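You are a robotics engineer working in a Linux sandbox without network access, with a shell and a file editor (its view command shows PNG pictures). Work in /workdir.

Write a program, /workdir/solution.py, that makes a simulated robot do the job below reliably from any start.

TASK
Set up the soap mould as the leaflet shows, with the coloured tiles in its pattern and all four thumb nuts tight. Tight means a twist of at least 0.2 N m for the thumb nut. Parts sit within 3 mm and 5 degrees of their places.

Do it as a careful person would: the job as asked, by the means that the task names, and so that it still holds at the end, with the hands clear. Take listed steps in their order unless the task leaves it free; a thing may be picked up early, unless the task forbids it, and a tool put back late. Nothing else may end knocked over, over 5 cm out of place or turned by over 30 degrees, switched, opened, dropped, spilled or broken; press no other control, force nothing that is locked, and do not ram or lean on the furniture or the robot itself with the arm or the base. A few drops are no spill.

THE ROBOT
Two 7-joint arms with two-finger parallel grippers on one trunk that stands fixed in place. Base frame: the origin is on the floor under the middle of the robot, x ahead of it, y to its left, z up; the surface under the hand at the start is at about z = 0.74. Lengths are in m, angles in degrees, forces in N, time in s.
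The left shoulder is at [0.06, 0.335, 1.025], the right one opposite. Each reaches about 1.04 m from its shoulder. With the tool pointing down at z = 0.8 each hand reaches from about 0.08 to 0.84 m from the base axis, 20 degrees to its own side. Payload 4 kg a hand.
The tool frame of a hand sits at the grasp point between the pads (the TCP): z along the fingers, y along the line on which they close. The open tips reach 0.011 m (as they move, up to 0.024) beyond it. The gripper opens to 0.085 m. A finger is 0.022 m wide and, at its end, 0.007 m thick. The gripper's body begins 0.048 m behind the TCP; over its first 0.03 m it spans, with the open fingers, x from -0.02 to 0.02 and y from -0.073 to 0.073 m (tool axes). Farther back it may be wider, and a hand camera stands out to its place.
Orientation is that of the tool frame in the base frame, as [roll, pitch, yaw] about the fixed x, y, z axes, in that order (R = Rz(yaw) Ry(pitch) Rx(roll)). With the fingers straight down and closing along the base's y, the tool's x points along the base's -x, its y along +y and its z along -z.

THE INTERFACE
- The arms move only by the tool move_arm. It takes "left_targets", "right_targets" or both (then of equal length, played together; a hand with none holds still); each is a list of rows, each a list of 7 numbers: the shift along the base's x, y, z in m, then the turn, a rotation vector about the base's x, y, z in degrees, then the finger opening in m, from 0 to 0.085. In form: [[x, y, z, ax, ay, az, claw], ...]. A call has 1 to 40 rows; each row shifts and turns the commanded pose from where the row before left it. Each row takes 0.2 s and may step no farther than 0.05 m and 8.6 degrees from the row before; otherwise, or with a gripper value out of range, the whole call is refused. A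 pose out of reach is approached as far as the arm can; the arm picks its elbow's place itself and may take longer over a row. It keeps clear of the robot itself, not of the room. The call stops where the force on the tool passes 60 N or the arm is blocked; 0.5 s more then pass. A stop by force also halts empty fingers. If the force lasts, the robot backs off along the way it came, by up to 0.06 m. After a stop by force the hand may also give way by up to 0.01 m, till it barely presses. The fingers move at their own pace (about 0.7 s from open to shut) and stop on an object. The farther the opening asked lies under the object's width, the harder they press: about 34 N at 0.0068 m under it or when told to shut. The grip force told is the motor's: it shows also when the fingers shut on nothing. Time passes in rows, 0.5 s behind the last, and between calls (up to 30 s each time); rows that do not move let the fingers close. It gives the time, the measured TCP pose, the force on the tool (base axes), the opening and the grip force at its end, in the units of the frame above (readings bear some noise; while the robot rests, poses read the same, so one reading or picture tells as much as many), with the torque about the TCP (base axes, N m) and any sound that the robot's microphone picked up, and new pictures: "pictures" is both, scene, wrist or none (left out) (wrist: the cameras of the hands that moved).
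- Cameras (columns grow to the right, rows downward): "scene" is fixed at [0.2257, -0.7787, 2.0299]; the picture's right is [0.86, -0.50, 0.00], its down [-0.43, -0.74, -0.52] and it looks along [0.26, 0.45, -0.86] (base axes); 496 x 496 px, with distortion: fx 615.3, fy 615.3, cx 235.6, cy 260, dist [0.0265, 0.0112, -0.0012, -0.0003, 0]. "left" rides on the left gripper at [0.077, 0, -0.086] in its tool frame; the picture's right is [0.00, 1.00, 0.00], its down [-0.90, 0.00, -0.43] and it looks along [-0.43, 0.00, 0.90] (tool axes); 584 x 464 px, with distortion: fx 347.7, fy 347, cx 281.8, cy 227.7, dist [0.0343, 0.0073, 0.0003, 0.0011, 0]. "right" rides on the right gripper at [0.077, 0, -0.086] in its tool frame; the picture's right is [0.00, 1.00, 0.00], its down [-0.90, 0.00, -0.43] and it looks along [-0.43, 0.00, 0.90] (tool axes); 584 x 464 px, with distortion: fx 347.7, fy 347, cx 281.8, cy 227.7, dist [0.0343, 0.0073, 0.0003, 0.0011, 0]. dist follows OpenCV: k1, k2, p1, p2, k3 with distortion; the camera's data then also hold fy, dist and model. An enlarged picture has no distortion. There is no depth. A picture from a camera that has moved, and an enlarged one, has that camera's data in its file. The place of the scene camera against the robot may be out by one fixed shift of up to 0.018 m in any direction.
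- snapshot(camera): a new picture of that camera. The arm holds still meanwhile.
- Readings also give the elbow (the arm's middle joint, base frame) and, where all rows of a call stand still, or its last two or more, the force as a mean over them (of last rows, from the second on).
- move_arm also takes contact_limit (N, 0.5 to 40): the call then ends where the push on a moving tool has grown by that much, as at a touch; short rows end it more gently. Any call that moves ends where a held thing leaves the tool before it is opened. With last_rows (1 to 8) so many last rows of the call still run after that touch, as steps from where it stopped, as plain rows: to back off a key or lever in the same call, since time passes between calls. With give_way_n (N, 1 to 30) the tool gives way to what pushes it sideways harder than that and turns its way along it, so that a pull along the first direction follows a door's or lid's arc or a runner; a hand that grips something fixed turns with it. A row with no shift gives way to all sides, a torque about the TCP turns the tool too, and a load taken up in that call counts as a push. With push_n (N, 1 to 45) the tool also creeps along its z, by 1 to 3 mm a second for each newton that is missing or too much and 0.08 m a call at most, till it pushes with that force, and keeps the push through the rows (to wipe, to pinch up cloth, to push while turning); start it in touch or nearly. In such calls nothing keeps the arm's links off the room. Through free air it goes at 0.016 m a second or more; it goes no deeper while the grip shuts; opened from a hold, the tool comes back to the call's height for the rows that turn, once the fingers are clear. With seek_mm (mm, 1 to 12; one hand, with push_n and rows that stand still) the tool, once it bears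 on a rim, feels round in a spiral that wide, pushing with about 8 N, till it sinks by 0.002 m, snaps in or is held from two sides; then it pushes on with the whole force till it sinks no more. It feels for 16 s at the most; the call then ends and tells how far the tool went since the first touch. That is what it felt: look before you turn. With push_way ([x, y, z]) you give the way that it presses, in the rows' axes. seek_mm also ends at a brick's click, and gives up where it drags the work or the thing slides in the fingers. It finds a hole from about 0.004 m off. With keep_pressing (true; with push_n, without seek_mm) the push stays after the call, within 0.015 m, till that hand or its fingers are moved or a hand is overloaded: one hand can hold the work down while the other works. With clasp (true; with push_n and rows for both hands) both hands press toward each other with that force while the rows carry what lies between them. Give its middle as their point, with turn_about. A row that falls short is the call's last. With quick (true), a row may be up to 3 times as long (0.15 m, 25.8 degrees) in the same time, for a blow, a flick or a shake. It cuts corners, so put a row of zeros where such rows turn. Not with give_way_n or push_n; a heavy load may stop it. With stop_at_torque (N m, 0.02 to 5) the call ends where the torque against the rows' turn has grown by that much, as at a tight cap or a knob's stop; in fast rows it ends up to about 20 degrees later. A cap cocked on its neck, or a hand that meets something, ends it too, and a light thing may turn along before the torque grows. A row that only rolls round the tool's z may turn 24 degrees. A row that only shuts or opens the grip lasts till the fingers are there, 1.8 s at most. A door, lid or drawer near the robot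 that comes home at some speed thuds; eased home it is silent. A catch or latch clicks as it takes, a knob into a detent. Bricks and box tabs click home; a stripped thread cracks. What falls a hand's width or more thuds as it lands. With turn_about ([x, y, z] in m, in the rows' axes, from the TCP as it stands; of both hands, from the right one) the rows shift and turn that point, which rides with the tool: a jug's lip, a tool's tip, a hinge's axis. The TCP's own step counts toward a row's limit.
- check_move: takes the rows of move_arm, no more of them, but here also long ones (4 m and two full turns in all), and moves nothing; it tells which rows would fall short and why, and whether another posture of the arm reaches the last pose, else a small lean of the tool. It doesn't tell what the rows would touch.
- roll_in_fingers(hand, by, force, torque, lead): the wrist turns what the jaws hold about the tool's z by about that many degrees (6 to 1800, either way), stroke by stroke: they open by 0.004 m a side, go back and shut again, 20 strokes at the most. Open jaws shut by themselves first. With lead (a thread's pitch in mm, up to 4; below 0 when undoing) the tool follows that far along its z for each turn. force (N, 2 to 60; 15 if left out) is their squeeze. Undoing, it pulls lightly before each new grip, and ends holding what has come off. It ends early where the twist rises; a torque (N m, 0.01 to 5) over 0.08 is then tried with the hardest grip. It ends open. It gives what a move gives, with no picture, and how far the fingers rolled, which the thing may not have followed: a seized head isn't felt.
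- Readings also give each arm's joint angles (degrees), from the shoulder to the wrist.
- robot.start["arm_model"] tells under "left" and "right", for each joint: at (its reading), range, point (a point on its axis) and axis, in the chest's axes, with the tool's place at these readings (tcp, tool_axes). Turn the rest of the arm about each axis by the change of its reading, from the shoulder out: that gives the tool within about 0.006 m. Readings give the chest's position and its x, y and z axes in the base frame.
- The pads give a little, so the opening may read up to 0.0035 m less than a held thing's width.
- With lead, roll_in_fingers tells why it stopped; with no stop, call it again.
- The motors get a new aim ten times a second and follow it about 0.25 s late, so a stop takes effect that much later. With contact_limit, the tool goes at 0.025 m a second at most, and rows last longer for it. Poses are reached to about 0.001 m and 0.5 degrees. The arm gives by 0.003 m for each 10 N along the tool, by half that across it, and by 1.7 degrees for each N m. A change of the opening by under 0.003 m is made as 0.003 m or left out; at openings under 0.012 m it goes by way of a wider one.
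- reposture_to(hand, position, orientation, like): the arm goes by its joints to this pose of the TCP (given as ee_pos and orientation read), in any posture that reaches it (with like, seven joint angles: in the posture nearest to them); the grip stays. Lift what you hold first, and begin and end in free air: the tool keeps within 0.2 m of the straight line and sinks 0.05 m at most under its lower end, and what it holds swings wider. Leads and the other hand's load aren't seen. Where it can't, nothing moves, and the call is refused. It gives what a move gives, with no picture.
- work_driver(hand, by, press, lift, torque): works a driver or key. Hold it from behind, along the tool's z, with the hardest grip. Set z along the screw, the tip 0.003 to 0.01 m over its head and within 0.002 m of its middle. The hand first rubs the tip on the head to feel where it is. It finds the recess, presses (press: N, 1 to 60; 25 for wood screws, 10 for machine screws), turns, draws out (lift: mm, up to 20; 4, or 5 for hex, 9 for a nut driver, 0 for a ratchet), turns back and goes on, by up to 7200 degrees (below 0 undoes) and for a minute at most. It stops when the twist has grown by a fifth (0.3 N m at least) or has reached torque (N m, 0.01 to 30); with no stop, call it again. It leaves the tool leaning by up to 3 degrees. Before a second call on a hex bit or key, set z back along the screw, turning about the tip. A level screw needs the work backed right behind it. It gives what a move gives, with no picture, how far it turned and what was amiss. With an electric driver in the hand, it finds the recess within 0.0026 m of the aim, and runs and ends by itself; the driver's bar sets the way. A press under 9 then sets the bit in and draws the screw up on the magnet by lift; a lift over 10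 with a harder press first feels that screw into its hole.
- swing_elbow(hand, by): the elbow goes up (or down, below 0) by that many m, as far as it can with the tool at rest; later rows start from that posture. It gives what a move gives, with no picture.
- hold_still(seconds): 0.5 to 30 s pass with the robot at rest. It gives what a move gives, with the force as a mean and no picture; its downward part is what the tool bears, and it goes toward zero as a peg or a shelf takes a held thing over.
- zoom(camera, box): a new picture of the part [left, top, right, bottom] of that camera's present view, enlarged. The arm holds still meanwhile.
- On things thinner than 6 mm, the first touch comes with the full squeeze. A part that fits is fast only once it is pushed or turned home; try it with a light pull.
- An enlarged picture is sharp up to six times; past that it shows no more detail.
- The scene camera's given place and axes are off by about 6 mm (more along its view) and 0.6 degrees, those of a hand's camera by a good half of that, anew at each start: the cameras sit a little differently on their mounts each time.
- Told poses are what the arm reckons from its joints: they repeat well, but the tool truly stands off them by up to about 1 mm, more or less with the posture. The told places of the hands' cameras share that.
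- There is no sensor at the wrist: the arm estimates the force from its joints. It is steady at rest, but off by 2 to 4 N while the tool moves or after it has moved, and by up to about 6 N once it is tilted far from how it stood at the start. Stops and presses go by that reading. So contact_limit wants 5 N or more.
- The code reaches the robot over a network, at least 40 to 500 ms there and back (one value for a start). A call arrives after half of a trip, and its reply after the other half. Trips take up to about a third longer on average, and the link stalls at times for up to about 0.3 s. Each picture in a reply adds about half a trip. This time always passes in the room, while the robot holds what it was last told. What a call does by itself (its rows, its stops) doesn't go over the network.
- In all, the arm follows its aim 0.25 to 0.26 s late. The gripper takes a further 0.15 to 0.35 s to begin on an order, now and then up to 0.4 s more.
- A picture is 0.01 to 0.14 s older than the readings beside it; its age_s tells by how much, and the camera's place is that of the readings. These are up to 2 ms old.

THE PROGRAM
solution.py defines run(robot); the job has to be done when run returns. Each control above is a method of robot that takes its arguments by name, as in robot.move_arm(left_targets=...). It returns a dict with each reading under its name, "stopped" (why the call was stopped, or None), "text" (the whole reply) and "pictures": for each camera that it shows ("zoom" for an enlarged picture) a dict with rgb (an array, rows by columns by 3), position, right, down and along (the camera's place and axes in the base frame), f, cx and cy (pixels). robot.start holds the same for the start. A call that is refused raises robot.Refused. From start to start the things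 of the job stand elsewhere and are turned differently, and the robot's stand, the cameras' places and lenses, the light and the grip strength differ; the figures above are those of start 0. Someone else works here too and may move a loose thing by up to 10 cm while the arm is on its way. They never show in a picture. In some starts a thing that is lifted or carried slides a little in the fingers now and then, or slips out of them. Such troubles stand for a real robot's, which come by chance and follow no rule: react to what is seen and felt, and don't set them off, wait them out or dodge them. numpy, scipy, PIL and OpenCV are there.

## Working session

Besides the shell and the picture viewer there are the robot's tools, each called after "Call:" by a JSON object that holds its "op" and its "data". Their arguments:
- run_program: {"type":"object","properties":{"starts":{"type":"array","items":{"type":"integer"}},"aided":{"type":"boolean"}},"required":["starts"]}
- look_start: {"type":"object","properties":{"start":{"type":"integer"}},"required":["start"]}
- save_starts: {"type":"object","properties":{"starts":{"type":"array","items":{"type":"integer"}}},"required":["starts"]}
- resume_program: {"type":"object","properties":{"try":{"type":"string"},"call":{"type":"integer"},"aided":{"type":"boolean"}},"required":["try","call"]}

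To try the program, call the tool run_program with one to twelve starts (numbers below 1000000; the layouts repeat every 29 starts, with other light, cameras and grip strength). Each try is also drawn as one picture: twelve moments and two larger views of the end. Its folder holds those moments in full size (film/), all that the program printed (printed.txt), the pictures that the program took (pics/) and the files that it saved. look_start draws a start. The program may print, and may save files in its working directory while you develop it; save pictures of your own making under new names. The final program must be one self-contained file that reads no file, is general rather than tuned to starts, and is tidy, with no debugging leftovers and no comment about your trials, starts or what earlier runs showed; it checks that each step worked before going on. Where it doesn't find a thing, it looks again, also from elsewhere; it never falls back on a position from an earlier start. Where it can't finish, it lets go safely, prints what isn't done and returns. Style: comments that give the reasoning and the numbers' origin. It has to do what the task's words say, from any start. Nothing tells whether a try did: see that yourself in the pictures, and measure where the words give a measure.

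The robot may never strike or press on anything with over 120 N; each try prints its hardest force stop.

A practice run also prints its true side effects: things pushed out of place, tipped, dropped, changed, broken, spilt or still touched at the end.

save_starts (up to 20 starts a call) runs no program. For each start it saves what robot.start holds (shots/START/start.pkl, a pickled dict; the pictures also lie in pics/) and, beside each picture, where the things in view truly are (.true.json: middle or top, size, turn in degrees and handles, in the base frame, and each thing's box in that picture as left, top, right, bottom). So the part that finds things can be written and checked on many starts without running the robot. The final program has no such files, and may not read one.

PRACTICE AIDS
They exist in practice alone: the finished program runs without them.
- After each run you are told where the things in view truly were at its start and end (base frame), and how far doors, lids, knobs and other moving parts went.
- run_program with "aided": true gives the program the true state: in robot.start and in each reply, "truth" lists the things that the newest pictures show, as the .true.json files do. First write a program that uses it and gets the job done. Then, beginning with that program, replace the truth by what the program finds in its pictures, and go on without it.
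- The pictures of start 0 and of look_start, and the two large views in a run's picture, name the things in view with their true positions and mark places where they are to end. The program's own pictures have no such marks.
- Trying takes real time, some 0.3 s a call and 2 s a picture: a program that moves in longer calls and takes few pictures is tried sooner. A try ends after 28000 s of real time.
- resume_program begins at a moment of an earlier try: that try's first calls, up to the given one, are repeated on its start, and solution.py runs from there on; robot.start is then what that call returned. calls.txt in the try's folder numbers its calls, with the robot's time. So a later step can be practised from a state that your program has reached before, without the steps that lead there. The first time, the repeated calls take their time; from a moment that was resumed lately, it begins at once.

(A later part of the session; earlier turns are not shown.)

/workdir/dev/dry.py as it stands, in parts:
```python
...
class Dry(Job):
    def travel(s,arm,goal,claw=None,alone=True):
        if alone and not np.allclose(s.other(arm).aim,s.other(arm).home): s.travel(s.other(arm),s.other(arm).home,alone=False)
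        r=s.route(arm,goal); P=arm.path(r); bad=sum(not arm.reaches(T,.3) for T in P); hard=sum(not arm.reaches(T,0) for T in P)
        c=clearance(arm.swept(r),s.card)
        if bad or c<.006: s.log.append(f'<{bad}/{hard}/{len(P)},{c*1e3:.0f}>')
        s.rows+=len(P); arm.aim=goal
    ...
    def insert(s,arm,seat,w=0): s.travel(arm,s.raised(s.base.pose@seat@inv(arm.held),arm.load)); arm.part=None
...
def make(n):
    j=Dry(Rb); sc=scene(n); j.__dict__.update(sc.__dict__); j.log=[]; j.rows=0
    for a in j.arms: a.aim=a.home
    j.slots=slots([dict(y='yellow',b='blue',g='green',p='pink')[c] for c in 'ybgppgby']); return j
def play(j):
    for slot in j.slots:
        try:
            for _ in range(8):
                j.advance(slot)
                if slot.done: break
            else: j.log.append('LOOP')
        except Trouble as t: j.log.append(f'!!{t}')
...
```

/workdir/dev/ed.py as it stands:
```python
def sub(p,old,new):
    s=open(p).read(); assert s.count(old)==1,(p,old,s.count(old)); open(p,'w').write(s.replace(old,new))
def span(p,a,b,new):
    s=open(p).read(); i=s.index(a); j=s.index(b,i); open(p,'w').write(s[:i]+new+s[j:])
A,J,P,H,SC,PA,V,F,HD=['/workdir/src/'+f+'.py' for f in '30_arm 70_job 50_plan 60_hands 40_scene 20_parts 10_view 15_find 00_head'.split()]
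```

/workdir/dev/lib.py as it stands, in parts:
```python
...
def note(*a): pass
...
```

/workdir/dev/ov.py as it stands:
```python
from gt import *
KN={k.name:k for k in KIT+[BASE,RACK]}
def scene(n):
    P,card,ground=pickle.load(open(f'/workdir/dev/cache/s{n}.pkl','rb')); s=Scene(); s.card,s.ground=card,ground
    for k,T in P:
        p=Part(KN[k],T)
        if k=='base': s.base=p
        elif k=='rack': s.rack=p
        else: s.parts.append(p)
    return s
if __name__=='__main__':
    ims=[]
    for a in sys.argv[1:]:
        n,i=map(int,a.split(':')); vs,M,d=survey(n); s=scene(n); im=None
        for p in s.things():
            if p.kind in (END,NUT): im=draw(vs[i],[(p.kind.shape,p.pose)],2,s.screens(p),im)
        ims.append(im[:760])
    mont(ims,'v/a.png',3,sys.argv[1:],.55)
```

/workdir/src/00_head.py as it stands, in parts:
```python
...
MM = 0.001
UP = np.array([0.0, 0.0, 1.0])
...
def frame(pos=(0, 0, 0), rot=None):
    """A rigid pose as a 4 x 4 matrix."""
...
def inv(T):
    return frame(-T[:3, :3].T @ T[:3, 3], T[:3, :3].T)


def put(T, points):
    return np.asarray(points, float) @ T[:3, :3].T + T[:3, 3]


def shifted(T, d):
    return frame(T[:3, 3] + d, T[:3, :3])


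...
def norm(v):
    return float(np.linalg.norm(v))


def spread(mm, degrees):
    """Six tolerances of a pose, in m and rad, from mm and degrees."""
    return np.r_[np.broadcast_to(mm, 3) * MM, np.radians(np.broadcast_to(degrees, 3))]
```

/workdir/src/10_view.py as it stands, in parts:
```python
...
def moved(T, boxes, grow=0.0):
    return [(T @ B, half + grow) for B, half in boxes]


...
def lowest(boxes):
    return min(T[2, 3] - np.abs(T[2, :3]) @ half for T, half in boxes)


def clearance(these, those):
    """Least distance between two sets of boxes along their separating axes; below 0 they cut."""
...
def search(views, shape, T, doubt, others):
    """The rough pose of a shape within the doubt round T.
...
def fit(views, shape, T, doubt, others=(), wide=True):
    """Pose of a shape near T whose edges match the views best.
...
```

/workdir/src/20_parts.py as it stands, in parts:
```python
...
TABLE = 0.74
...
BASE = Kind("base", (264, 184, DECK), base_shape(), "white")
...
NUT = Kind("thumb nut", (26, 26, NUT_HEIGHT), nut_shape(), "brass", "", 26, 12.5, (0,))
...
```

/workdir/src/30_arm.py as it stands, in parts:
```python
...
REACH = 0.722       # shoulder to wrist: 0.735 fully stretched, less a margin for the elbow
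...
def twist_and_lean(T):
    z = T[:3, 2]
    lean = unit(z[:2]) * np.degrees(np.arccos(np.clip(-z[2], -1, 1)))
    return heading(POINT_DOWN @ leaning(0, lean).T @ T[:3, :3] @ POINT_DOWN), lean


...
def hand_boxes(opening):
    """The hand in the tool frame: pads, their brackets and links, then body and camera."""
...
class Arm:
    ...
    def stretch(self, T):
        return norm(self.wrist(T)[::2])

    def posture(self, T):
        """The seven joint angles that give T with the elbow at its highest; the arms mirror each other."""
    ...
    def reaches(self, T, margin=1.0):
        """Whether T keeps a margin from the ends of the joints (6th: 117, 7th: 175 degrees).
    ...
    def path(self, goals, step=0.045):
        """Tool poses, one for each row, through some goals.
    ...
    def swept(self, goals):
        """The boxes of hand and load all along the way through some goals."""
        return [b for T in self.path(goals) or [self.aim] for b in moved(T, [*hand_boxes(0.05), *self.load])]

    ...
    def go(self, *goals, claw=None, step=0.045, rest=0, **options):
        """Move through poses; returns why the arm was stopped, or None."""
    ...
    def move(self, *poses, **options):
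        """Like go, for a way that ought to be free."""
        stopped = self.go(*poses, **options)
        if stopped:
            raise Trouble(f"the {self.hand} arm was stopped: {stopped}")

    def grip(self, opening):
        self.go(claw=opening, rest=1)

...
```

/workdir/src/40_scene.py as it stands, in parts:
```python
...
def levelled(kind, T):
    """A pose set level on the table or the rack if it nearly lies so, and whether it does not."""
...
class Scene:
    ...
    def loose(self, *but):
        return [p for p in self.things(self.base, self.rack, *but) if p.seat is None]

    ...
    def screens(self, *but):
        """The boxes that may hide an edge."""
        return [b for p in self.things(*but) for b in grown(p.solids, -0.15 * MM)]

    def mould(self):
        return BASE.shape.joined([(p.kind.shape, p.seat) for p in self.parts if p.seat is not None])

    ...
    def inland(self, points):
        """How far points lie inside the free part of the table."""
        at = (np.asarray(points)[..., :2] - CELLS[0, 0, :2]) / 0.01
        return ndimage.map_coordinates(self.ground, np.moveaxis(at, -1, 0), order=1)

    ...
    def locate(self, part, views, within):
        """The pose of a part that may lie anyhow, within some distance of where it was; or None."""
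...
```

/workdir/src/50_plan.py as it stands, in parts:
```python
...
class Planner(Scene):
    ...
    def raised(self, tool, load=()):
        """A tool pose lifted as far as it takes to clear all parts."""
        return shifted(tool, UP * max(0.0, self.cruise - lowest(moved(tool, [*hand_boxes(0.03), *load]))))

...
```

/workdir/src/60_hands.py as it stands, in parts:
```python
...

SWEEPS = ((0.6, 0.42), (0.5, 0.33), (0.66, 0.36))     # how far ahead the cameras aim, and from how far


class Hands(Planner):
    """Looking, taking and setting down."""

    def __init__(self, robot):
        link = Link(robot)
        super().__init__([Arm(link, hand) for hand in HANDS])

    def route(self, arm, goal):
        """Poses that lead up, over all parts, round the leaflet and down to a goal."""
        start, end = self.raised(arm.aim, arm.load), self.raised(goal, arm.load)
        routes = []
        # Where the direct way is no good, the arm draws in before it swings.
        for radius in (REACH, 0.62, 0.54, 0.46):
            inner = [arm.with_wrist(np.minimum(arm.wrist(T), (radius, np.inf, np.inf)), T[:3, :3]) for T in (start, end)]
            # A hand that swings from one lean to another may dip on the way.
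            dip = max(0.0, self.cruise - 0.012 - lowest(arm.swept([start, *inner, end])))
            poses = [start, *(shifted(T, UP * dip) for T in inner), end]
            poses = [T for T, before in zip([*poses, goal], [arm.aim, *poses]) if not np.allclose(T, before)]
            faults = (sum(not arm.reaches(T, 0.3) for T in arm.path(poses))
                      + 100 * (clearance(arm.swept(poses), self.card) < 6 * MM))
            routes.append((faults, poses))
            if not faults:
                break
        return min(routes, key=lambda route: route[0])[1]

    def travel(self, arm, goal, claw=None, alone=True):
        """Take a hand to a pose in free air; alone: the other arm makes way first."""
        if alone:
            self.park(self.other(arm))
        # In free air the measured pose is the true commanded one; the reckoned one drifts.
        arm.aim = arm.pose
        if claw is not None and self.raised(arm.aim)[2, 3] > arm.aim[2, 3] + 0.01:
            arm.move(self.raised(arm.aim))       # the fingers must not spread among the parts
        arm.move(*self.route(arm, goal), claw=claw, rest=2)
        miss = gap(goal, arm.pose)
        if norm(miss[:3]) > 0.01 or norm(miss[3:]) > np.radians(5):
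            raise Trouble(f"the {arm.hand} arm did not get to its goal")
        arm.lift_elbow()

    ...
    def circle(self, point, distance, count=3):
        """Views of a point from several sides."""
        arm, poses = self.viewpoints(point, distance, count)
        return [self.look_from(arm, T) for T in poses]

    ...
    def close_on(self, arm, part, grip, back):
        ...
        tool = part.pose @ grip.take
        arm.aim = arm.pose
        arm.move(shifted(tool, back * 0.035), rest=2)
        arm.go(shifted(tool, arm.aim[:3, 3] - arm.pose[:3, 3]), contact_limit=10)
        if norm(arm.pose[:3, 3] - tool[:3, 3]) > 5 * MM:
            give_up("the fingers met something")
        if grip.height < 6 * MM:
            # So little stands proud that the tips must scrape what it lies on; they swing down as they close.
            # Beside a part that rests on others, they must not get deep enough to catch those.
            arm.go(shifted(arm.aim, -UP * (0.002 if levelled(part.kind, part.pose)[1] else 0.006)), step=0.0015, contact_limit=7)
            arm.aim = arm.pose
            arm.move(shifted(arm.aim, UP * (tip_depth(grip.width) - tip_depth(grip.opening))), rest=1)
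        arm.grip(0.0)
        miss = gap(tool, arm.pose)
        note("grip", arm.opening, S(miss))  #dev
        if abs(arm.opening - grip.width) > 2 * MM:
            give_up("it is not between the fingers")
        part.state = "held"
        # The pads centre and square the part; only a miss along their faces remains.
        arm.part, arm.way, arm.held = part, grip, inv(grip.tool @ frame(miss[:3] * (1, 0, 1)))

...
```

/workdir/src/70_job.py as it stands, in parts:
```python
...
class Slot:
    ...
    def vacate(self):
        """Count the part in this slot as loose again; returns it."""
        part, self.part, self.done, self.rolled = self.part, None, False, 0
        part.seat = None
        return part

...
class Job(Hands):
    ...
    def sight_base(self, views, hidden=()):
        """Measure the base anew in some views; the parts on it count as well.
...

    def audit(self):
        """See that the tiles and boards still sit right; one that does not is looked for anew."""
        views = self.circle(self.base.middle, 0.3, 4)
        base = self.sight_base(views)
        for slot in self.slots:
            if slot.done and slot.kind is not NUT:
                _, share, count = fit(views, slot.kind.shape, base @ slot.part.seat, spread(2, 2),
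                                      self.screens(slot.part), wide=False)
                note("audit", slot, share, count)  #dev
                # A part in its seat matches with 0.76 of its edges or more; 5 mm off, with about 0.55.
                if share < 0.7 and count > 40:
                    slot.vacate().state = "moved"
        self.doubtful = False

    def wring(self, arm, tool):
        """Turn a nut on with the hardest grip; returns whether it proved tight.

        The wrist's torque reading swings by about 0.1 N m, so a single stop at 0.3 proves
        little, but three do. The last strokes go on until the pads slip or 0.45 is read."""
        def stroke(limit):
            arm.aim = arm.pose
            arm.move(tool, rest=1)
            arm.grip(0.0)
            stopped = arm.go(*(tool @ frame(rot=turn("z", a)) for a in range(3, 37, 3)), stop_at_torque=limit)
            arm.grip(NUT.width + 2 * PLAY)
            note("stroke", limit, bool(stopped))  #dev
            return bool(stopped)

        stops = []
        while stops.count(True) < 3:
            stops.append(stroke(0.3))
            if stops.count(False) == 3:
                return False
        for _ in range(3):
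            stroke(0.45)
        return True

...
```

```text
truly, at the end (base frame, m): soap mould base middle [0.633, -0.021, 0.772], turned 90.0 degrees; mould tile middle [0.664, 0.047, 0.761], turned 90.0 degrees; mould tile middle [0.665, 0.001, 0.761], turned 90.0 degrees; mould tile middle [0.603, 0.002, 0.761], turned -90.0 degrees; mould tile middle [0.603, 0.049, 0.761], turned 90.0 degrees; mould tile middle [0.664, -0.09, 0.761], turned -90.0 degrees; mould tile middle [0.664, -0.044, 0.761], turned -90.0 degrees; mould tile middle [0.601, -0.043, 0.761], turned -90.0 degrees; mould tile middle [0.602, -0.09, 0.761], turned -90.0 degrees; grooved side middle [0.704, -0.022, 0.775], turned -90.0 degrees; grooved side middle [0.563, -0.021, 0.775], turned 90.0 degrees; end board middle [0.634, 0.074, 0.775], turned -90.0 degrees; end board middle [0.632, -0.117, 0.775], turned -91.0 degrees; short divider middle [0.461, -0.109, 0.742], turned -121.0 degrees; short divider middle [0.655, 0.214, 0.768], turned 1.0 degrees; short divider middle [0.661, 0.009, 0.789], turned -8.0 degrees
pink tile at (69, 31) mm on the base: dropped
pink tile at (69, 31) mm on the base: the pink tile could not be gripped: it is not between the fingers
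grooved side at (0, -70) mm on the base: dropped
end board at (95, 0) mm on the base: dropped
short divider at (-46, 0) mm on the base: the short divider does not sit right
short divider at (-46, 0) mm on the base: the short divider does not go in
short divider at (-46, 0) mm on the base: the short divider does not go in
short divider at (-46, 0) mm on the base: the short divider does not go in
yellow tile at (-69, 31) mm on the base: the pink tile is nowhere to be seen
yellow tile at (-69, 31) mm on the base: the green tile is nowhere to be seen
yellow tile at (-69, 31) mm on the base: the blue tile is nowhere to be seen
blue tile at (-23, 31) mm on the base: the blue tile is nowhere to be seen
blue tile at (-23, 31) mm on the base: the blue tile is nowhere to be seen
blue tile at (-23, 31) mm on the base: the blue tile is nowhere to be seen
blue tile at (-23, 31) mm on the base: the blue tile is nowhere to be seen
blue tile at (-23, 31) mm on the base: the blue tile is nowhere to be seen
blue tile at (-23, 31) mm on the base: the blue tile is nowhere to be seen
blue tile at (-23, 31) mm on the base: the blue tile is nowhere to be seen
blue tile at (-23, 31) mm on the base: the blue tile is nowhere to be seen
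blue tile at (-23, 31) mm on the base: the blue tile is nowhere to be seen
blue tile at (-23, 31) mm on the base: the blue tile is nowhere to be seen
Given up: the blue tile at (-23, 31) mm on the base could not be fitted.

start 148: the program ran to its end; ended at 1363 s after 560 calls; force stops 0; side effects: none; picture: runs/033_start148/film.png
truly, at the start (base frame, m): soap mould base middle [0.537, 0.015, 0.772], turned 3.0 degrees; mould tile middle [0.474, -0.292, 0.749], turned 134.0 degrees; mould tile middle [0.559, -0.304, 0.749], turned -10.0 degrees; mould tile middle [0.774, -0.478, 0.749], turned 75.0 degrees; mould tile middle [0.743, -0.249, 0.749], turned 71.0 degrees; mould tile middle [0.483, -0.436, 0.749], turned -172.0 degrees; mould tile middle [0.659, -0.297, 0.749], turned 124.0 degrees; mould tile middle [0.582, -0.449, 0.749], turned 42.0 degrees; mould tile middle [0.624, -0.131, 0.749], turned -57.0 degrees; grooved side middle [0.497, 0.264, 0.76], turned -88.0 degrees; grooved side middle [0.439, 0.295, 0.76], turned 89.0 degrees; end board middle [0.536, 0.336, 0.76], turned 178.0 degrees; end board middle [0.756, -0.095, 0.76], turned 175.0 degrees; short divider middle [0.686, 0.255, 0.768], turned -15.0 degrees; short divider middle [0.675, 0.215, 0.768], turned -15.0 degrees; short divider middle [0.664, 0.174, 0.768], turned -15.0 degrees
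truly, at the end (base frame, m): soap mould base middle [0.537, 0.015, 0.772], turned 3.0 degrees; mould tile middle [0.466, 0.042, 0.761], turned -177.0 degrees; mould tile middle [0.561, -0.015, 0.761], turned 3.0 degrees; mould tile middle [0.516, -0.017, 0.761], turned -177.0 degrees; mould tile middle [0.47, -0.02, 0.761], turned -177.0 degrees; mould tile middle [0.604, 0.05, 0.761], turned 3.0 degrees; mould tile middle [0.558, 0.047, 0.761], turned -177.0 degrees; mould tile middle [0.513, 0.045, 0.761], turned -177.0 degrees; mould tile middle [0.607, -0.012, 0.761], turned 3.0 degrees; grooved side middle [0.541, -0.055, 0.775], turned -177.0 degrees; grooved side middle [0.534, 0.086, 0.775], turned 3.0 degrees; end board middle [0.442, 0.009, 0.775], turned 3.0 degrees; end board middle [0.633, 0.021, 0.775], turned -177.0 degrees; short divider middle [0.686, 0.257, 0.768], turned -15.0 degrees; short divider middle [0.675, 0.216, 0.768], turned -15.0 degrees; short divider middle [0.502, 0.01, 0.783], turned -62.0 degrees
yellow tile at (-69, 31) mm on the base: dropped
end board at (95, 0) mm on the base: dropped
short divider at (-46, 0) mm on the base: dropped
short divider at (-46, 0) mm on the base: the short divider could not be gripped: it is not between the fingers
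short divider at (-46, 0) mm on the base: the short divider could not be gripped: it is not between the fingers
short divider at (-46, 0) mm on the base: the short divider could not be gripped: it is not between the fingers
short divider at (-46, 0) mm on the base: the short divider could not be gripped: it is not between the fingers
short divider at (-46, 0) mm on the base: the short divider could not be gripped: it is not between the fingers
short divider at (-46, 0) mm on the base: the short divider could not be gripped: it is not between the fingers
short divider at (-46, 0) mm on the base: the short divider could not be gripped: it is not between the fingers
short divider at (-46, 0) mm on the base: the short divider could not be gripped: it is not between the fingers
short divider at (-46, 0) mm on the base: the short divider could not be gripped: it is not between the fingers
Given up: the short divider at (-46, 0) mm on the base could not be fitted.

start 149: the program ran to its end; ended at 2288 s after 843 calls; force stops 0; side effects: none; picture: runs/033_start149/film.png
truly, at the start (base frame, m): soap mould base middle [0.632, 0.004, 0.772], turned -73.0 degrees; mould tile middle [0.448, -0.357, 0.749], turned -162.0 degrees; mould tile middle [0.533, -0.404, 0.749], turned 4.0 degrees; mould tile middle [0.727, -0.286, 0.749], turned 168.0 degrees; mould tile middle [0.426, 0.036, 0.749], turned -89.0 degrees; mould tile middle [0.746, -0.405, 0.749], turned -59.0 degrees; mould tile middle [0.429, -0.146, 0.749], turned 125.0 degrees; mould tile middle [0.806, -0.26, 0.749], turned -155.0 degrees; mould tile middle [0.655, -0.496, 0.749], turned -40.0 degrees; grooved side middle [0.508, 0.32, 0.76], turned 92.0 degrees; grooved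 side middle [0.421, 0.214, 0.76], turned -74.0 degrees; end board middle [0.686, 0.461, 0.765], turned -14.0 degrees; end board middle [0.685, 0.349, 0.768], turned -80.0 degrees; short divider middle [0.693, 0.308, 0.768], turned 10.0 degrees; short divider middle [0.7, 0.266, 0.768], turned 10.0 degrees; short divider middle [0.708, 0.225, 0.768], turned 10.0 degrees
truly, at the end (base frame, m): soap mould base middle [0.614, -0.013, 0.772], turned -73.0 degrees; mould tile middle [0.578, 0.001, 0.761], turned 107.0 degrees; mould tile middle [0.665, -0.069, 0.761], turned -73.0 degrees; mould tile middle [0.651, -0.025, 0.761], turned 107.0 degrees; mould tile middle [0.591, -0.043, 0.761], turned -73.0 degrees; mould tile middle [0.605, -0.088, 0.761], turned -73.0 degrees; grooved side middle [0.681, 0.009, 0.775], turned -73.0 degrees; grooved side middle [0.547, -0.033, 0.775], turned 107.0 degrees; end board middle [0.642, -0.104, 0.775], turned -73.0 degrees; end board middle [0.586, 0.08, 0.775], turned -73.0 degrees; short divider middle [0.601, 0.032, 0.775], turned 17.0 degrees; short divider middle [0.615, -0.011, 0.775], turned 17.0 degrees; short divider middle [0.628, -0.055, 0.775], turned 17.0 degrees; long divider middle [0.615, -0.011, 0.775], turned -73.0 degrees; thumb nut middle [0.716, -0.096, 0.802], turned -17.0 degrees; thumb nut middle [0.651, 0.114, 0.802], turned 150.0 degrees
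green tile at (-23, -31) mm on the base: dropped
grooved side at (0, 70) mm on the base: the grooved side slipped out of the left hand
grooved side at (0, 70) mm on the base: dropped
end board at (95, 0) mm on the base: dropped
long divider at (0, 0) mm on the base: dropped
thumb nut at (-110, 72) mm on the base: dropped
The mould is set up and its nuts are tight.

start 150: the program ran to its end; ended at 3773 s after 1497 calls; force stops 0; side effects: none; picture: runs/033_start150/film.png
truly, at the start (base frame, m): soap mould base middle [0.544, 0.057, 0.772], turned 176.0 degrees; mould tile middle [0.563, -0.106, 0.749], turned -91.0 degrees; mould tile middle [0.528, -0.218, 0.749], turned -130.0 degrees; mould tile middle [0.587, -0.314, 0.749], turned 156.0 degrees; mould tile middle [0.481, 0.242, 0.749], turned 64.0 degrees; mould tile middle [0.738, -0.16, 0.749], turned 78.0 degrees; mould tile middle [0.442, -0.102, 0.749], turned 158.0 degrees; mould tile middle [0.439, -0.286, 0.749], turned -166.0 degrees; mould tile middle [0.418, -0.412, 0.749], turned -58.0 degrees; grooved side middle [0.547, 0.406, 0.76], turned -92.0 degrees; grooved side middle [0.423, 0.436, 0.76], turned 81.0 degrees; end board middle [0.586, 0.56, 0.76], turned -80.0 degrees; end board middle [0.704, 0.357, 0.768], turned -85.0 degrees; short divider middle [0.708, 0.315, 0.768], turned 5.0 degrees; short divider middle [0.712, 0.274, 0.768], turned 5.0 degrees; short divider middle [0.716, 0.232, 0.768], turned 5.0 degrees
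truly, at the end (base frame, m): soap mould base middle [0.544, 0.057, 0.772], turned 176.0 degrees; mould tile middle [0.611, 0.021, 0.761], turned -4.0 degrees; mould tile middle [0.523, 0.089, 0.761], turned -4.0 degrees; mould tile middle [0.518, 0.029, 0.761], turned 176.0 degrees; mould tile middle [0.615, 0.083, 0.761], turned -4.0 degrees; mould tile middle [0.473, 0.032, 0.761], turned 176.0 degrees; mould tile middle [0.569, 0.087, 0.761], turned 176.0 degrees; mould tile middle [0.565, 0.025, 0.761], turned 176.0 degrees; mould tile middle [0.478, 0.094, 0.761], turned -4.0 degrees; grooved side middle [0.539, -0.013, 0.775], turned 176.0 degrees; grooved side middle [0.55, 0.128, 0.775], turned -4.0 degrees; end board middle [0.64, 0.05, 0.775], turned -4.0 degrees; end board middle [0.449, 0.064, 0.775], turned 176.0 degrees; short divider middle [0.498, 0.061, 0.775], turned -94.0 degrees; short divider middle [0.544, 0.057, 0.775], turned 86.0 degrees; short divider middle [0.59, 0.054, 0.775], turned -94.0 degrees
blue tile at (23, -31) mm on the base: dropped
grooved side at (0, 70) mm on the base: dropped
end board at (-95, 0) mm on the base: dropped
short divider at (0, 0) mm on the base: dropped
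short divider at (0, 0) mm on the base: the short divider could not be gripped: it is not between the fingers
short divider at (0, 0) mm on the base: the short divider could not be gripped: it is not between the fingers
short divider at (0, 0) mm on the base: the short divider does not go in
long divider at (0, 0) mm on the base: the long divider slipped out of the left hand
thumb nut at (-110, -72) mm on the base: dropped
thumb nut at (110, -72) mm on the base: the thumb nut slipped out of the right hand
thumb nut at (110, -72) mm on the base: the thumb nut is nowhere to be seen
thumb nut at (110, 72) mm on the base: the thumb nut is nowhere to be seen
thumb nut at (110, 72) mm on the base: the thumb nut is nowhere to be seen
thumb nut at (110, 72) mm on the base: the thumb nut is nowhere to be seen
thumb nut at (110, 72) mm on the base: the thumb nut is nowhere to be seen
thumb nut at (110, 72) mm on the base: the thumb nut is nowhere to be seen
thumb nut at (110, 72) mm on the base: the thumb nut is nowhere to be seen
thumb nut at (110, 72) mm on the base: the thumb nut is nowhere to be seen
thumb nut at (110, 72) mm on the base: the thumb nut is nowhere to be seen
thumb nut at (110, 72) mm on the base: the thumb nut is nowhere to be seen
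thumb nut at (110, 72) mm on the base: the thumb nut is nowhere to be seen
Given up: the thumb nut at (110, 72) mm on the base could not be fitted.

start 151: the program ran to its end; ended at 3107 s after 1338 calls; force stops 0; side effects: sm nut2 on the floor; picture: runs/033_start151/film.png
truly, at the start (base frame, m): soap mould base middle [0.735, 0.068, 0.772], turned -90.0 degrees; mould tile middle [0.725, -0.125, 0.749], turned -72.0 degrees; mould tile middle [0.634, -0.476, 0.749], turned 70.0 degrees; mould tile middle [0.621, -0.334, 0.749], turned -149.0 degrees; mould tile middle [0.823, -0.141, 0.749], turned 89.0 degrees; mould tile middle [0.835, -0.284, 0.749], turned 103.0 degrees; mould tile middle [0.545, -0.123, 0.749], turned -100.0 degrees; mould tile middle [0.521, 0.03, 0.749], turned -11.0 degrees; mould tile middle [0.544, -0.311, 0.749], turned -89.0 degrees; grooved side middle [0.568, 0.364, 0.76], turned -90.0 degrees; grooved side middle [0.513, 0.265, 0.76], turned -82.0 degrees; end board middle [0.876, 0.459, 0.76], turned -161.0 degrees; end board middle [0.595, 0.534, 0.76], turned 104.0 degrees; short divider middle [0.754, 0.35, 0.768], turned 0.0 degrees; short divider middle [0.754, 0.308, 0.768], turned 0.0 degrees; short divider middle [0.754, 0.266, 0.768], turned 0.0 degrees
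truly, at the end (base frame, m): soap mould base middle [0.638, 0.012, 0.772], turned -90.0 degrees; mould tile middle [0.669, 0.081, 0.761], turned -90.0 degrees; mould tile middle [0.669, 0.035, 0.761], turned 90.0 degrees; mould tile middle [0.669, -0.011, 0.761], turned -90.0 degrees; mould tile middle [0.669, -0.057, 0.761], turned 90.0 degrees; mould tile middle [0.607, 0.081, 0.761], turned 90.0 degrees; mould tile middle [0.607, 0.034, 0.761], turned -90.0 degrees; mould tile middle [0.607, -0.011, 0.761], turned 90.0 degrees; mould tile middle [0.607, -0.057, 0.761], turned -90.0 degrees; grooved side middle [0.567, 0.012, 0.775], turned 90.0 degrees; grooved side middle [0.708, 0.012, 0.775], turned -90.0 degrees; end board middle [0.638, -0.084, 0.775], turned -90.0 degrees; end board middle [0.638, 0.108, 0.775], turned 90.0 degrees; short divider middle [0.638, -0.034, 0.775], turned 0.0 degrees; short divider middle [0.638, 0.012, 0.775], turned 0.0 degrees; short divider middle [0.638, 0.058, 0.775], turned 0.0 degrees
blue tile at (23, -31) mm on the base: dropped
grooved side at (0, 70) mm on the base: dropped
end board at (-95, 0) mm on the base: dropped
long divider at (0, 0) mm on the base: the long divider is no longer where it was
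thumb nut at (-110, -72) mm on the base: dropped
thumb nut at (-110, -72) mm on the base: the thumb nut is nowhere to be seen
thumb nut at (110, 72) mm on the base: the thumb nut is nowhere to be seen
thumb nut at (110, 72) mm on the base: the thumb nut is nowhere to be seen
thumb nut at (110, 72) mm on the base: the thumb nut is nowhere to be seen
thumb nut at (110, 72) mm on the base: the thumb nut is nowhere to be seen
thumb nut at (110, 72) mm on the base: the thumb nut is nowhere to be seen
thumb nut at (110, 72) mm on the base: the thumb nut is nowhere to be seen
thumb nut at (110, 72) mm on the base: the thumb nut is nowhere to be seen
thumb nut at (110, 72) mm on the base: the thumb nut is nowhere to be seen
thumb nut at (110, 72) mm on the base: the thumb nut is nowhere to be seen
thumb nut at (110, 72) mm on the base: the thumb nut is nowhere to be seen
Given up: the thumb nut at (110, 72) mm on the base could not be fitted.
```

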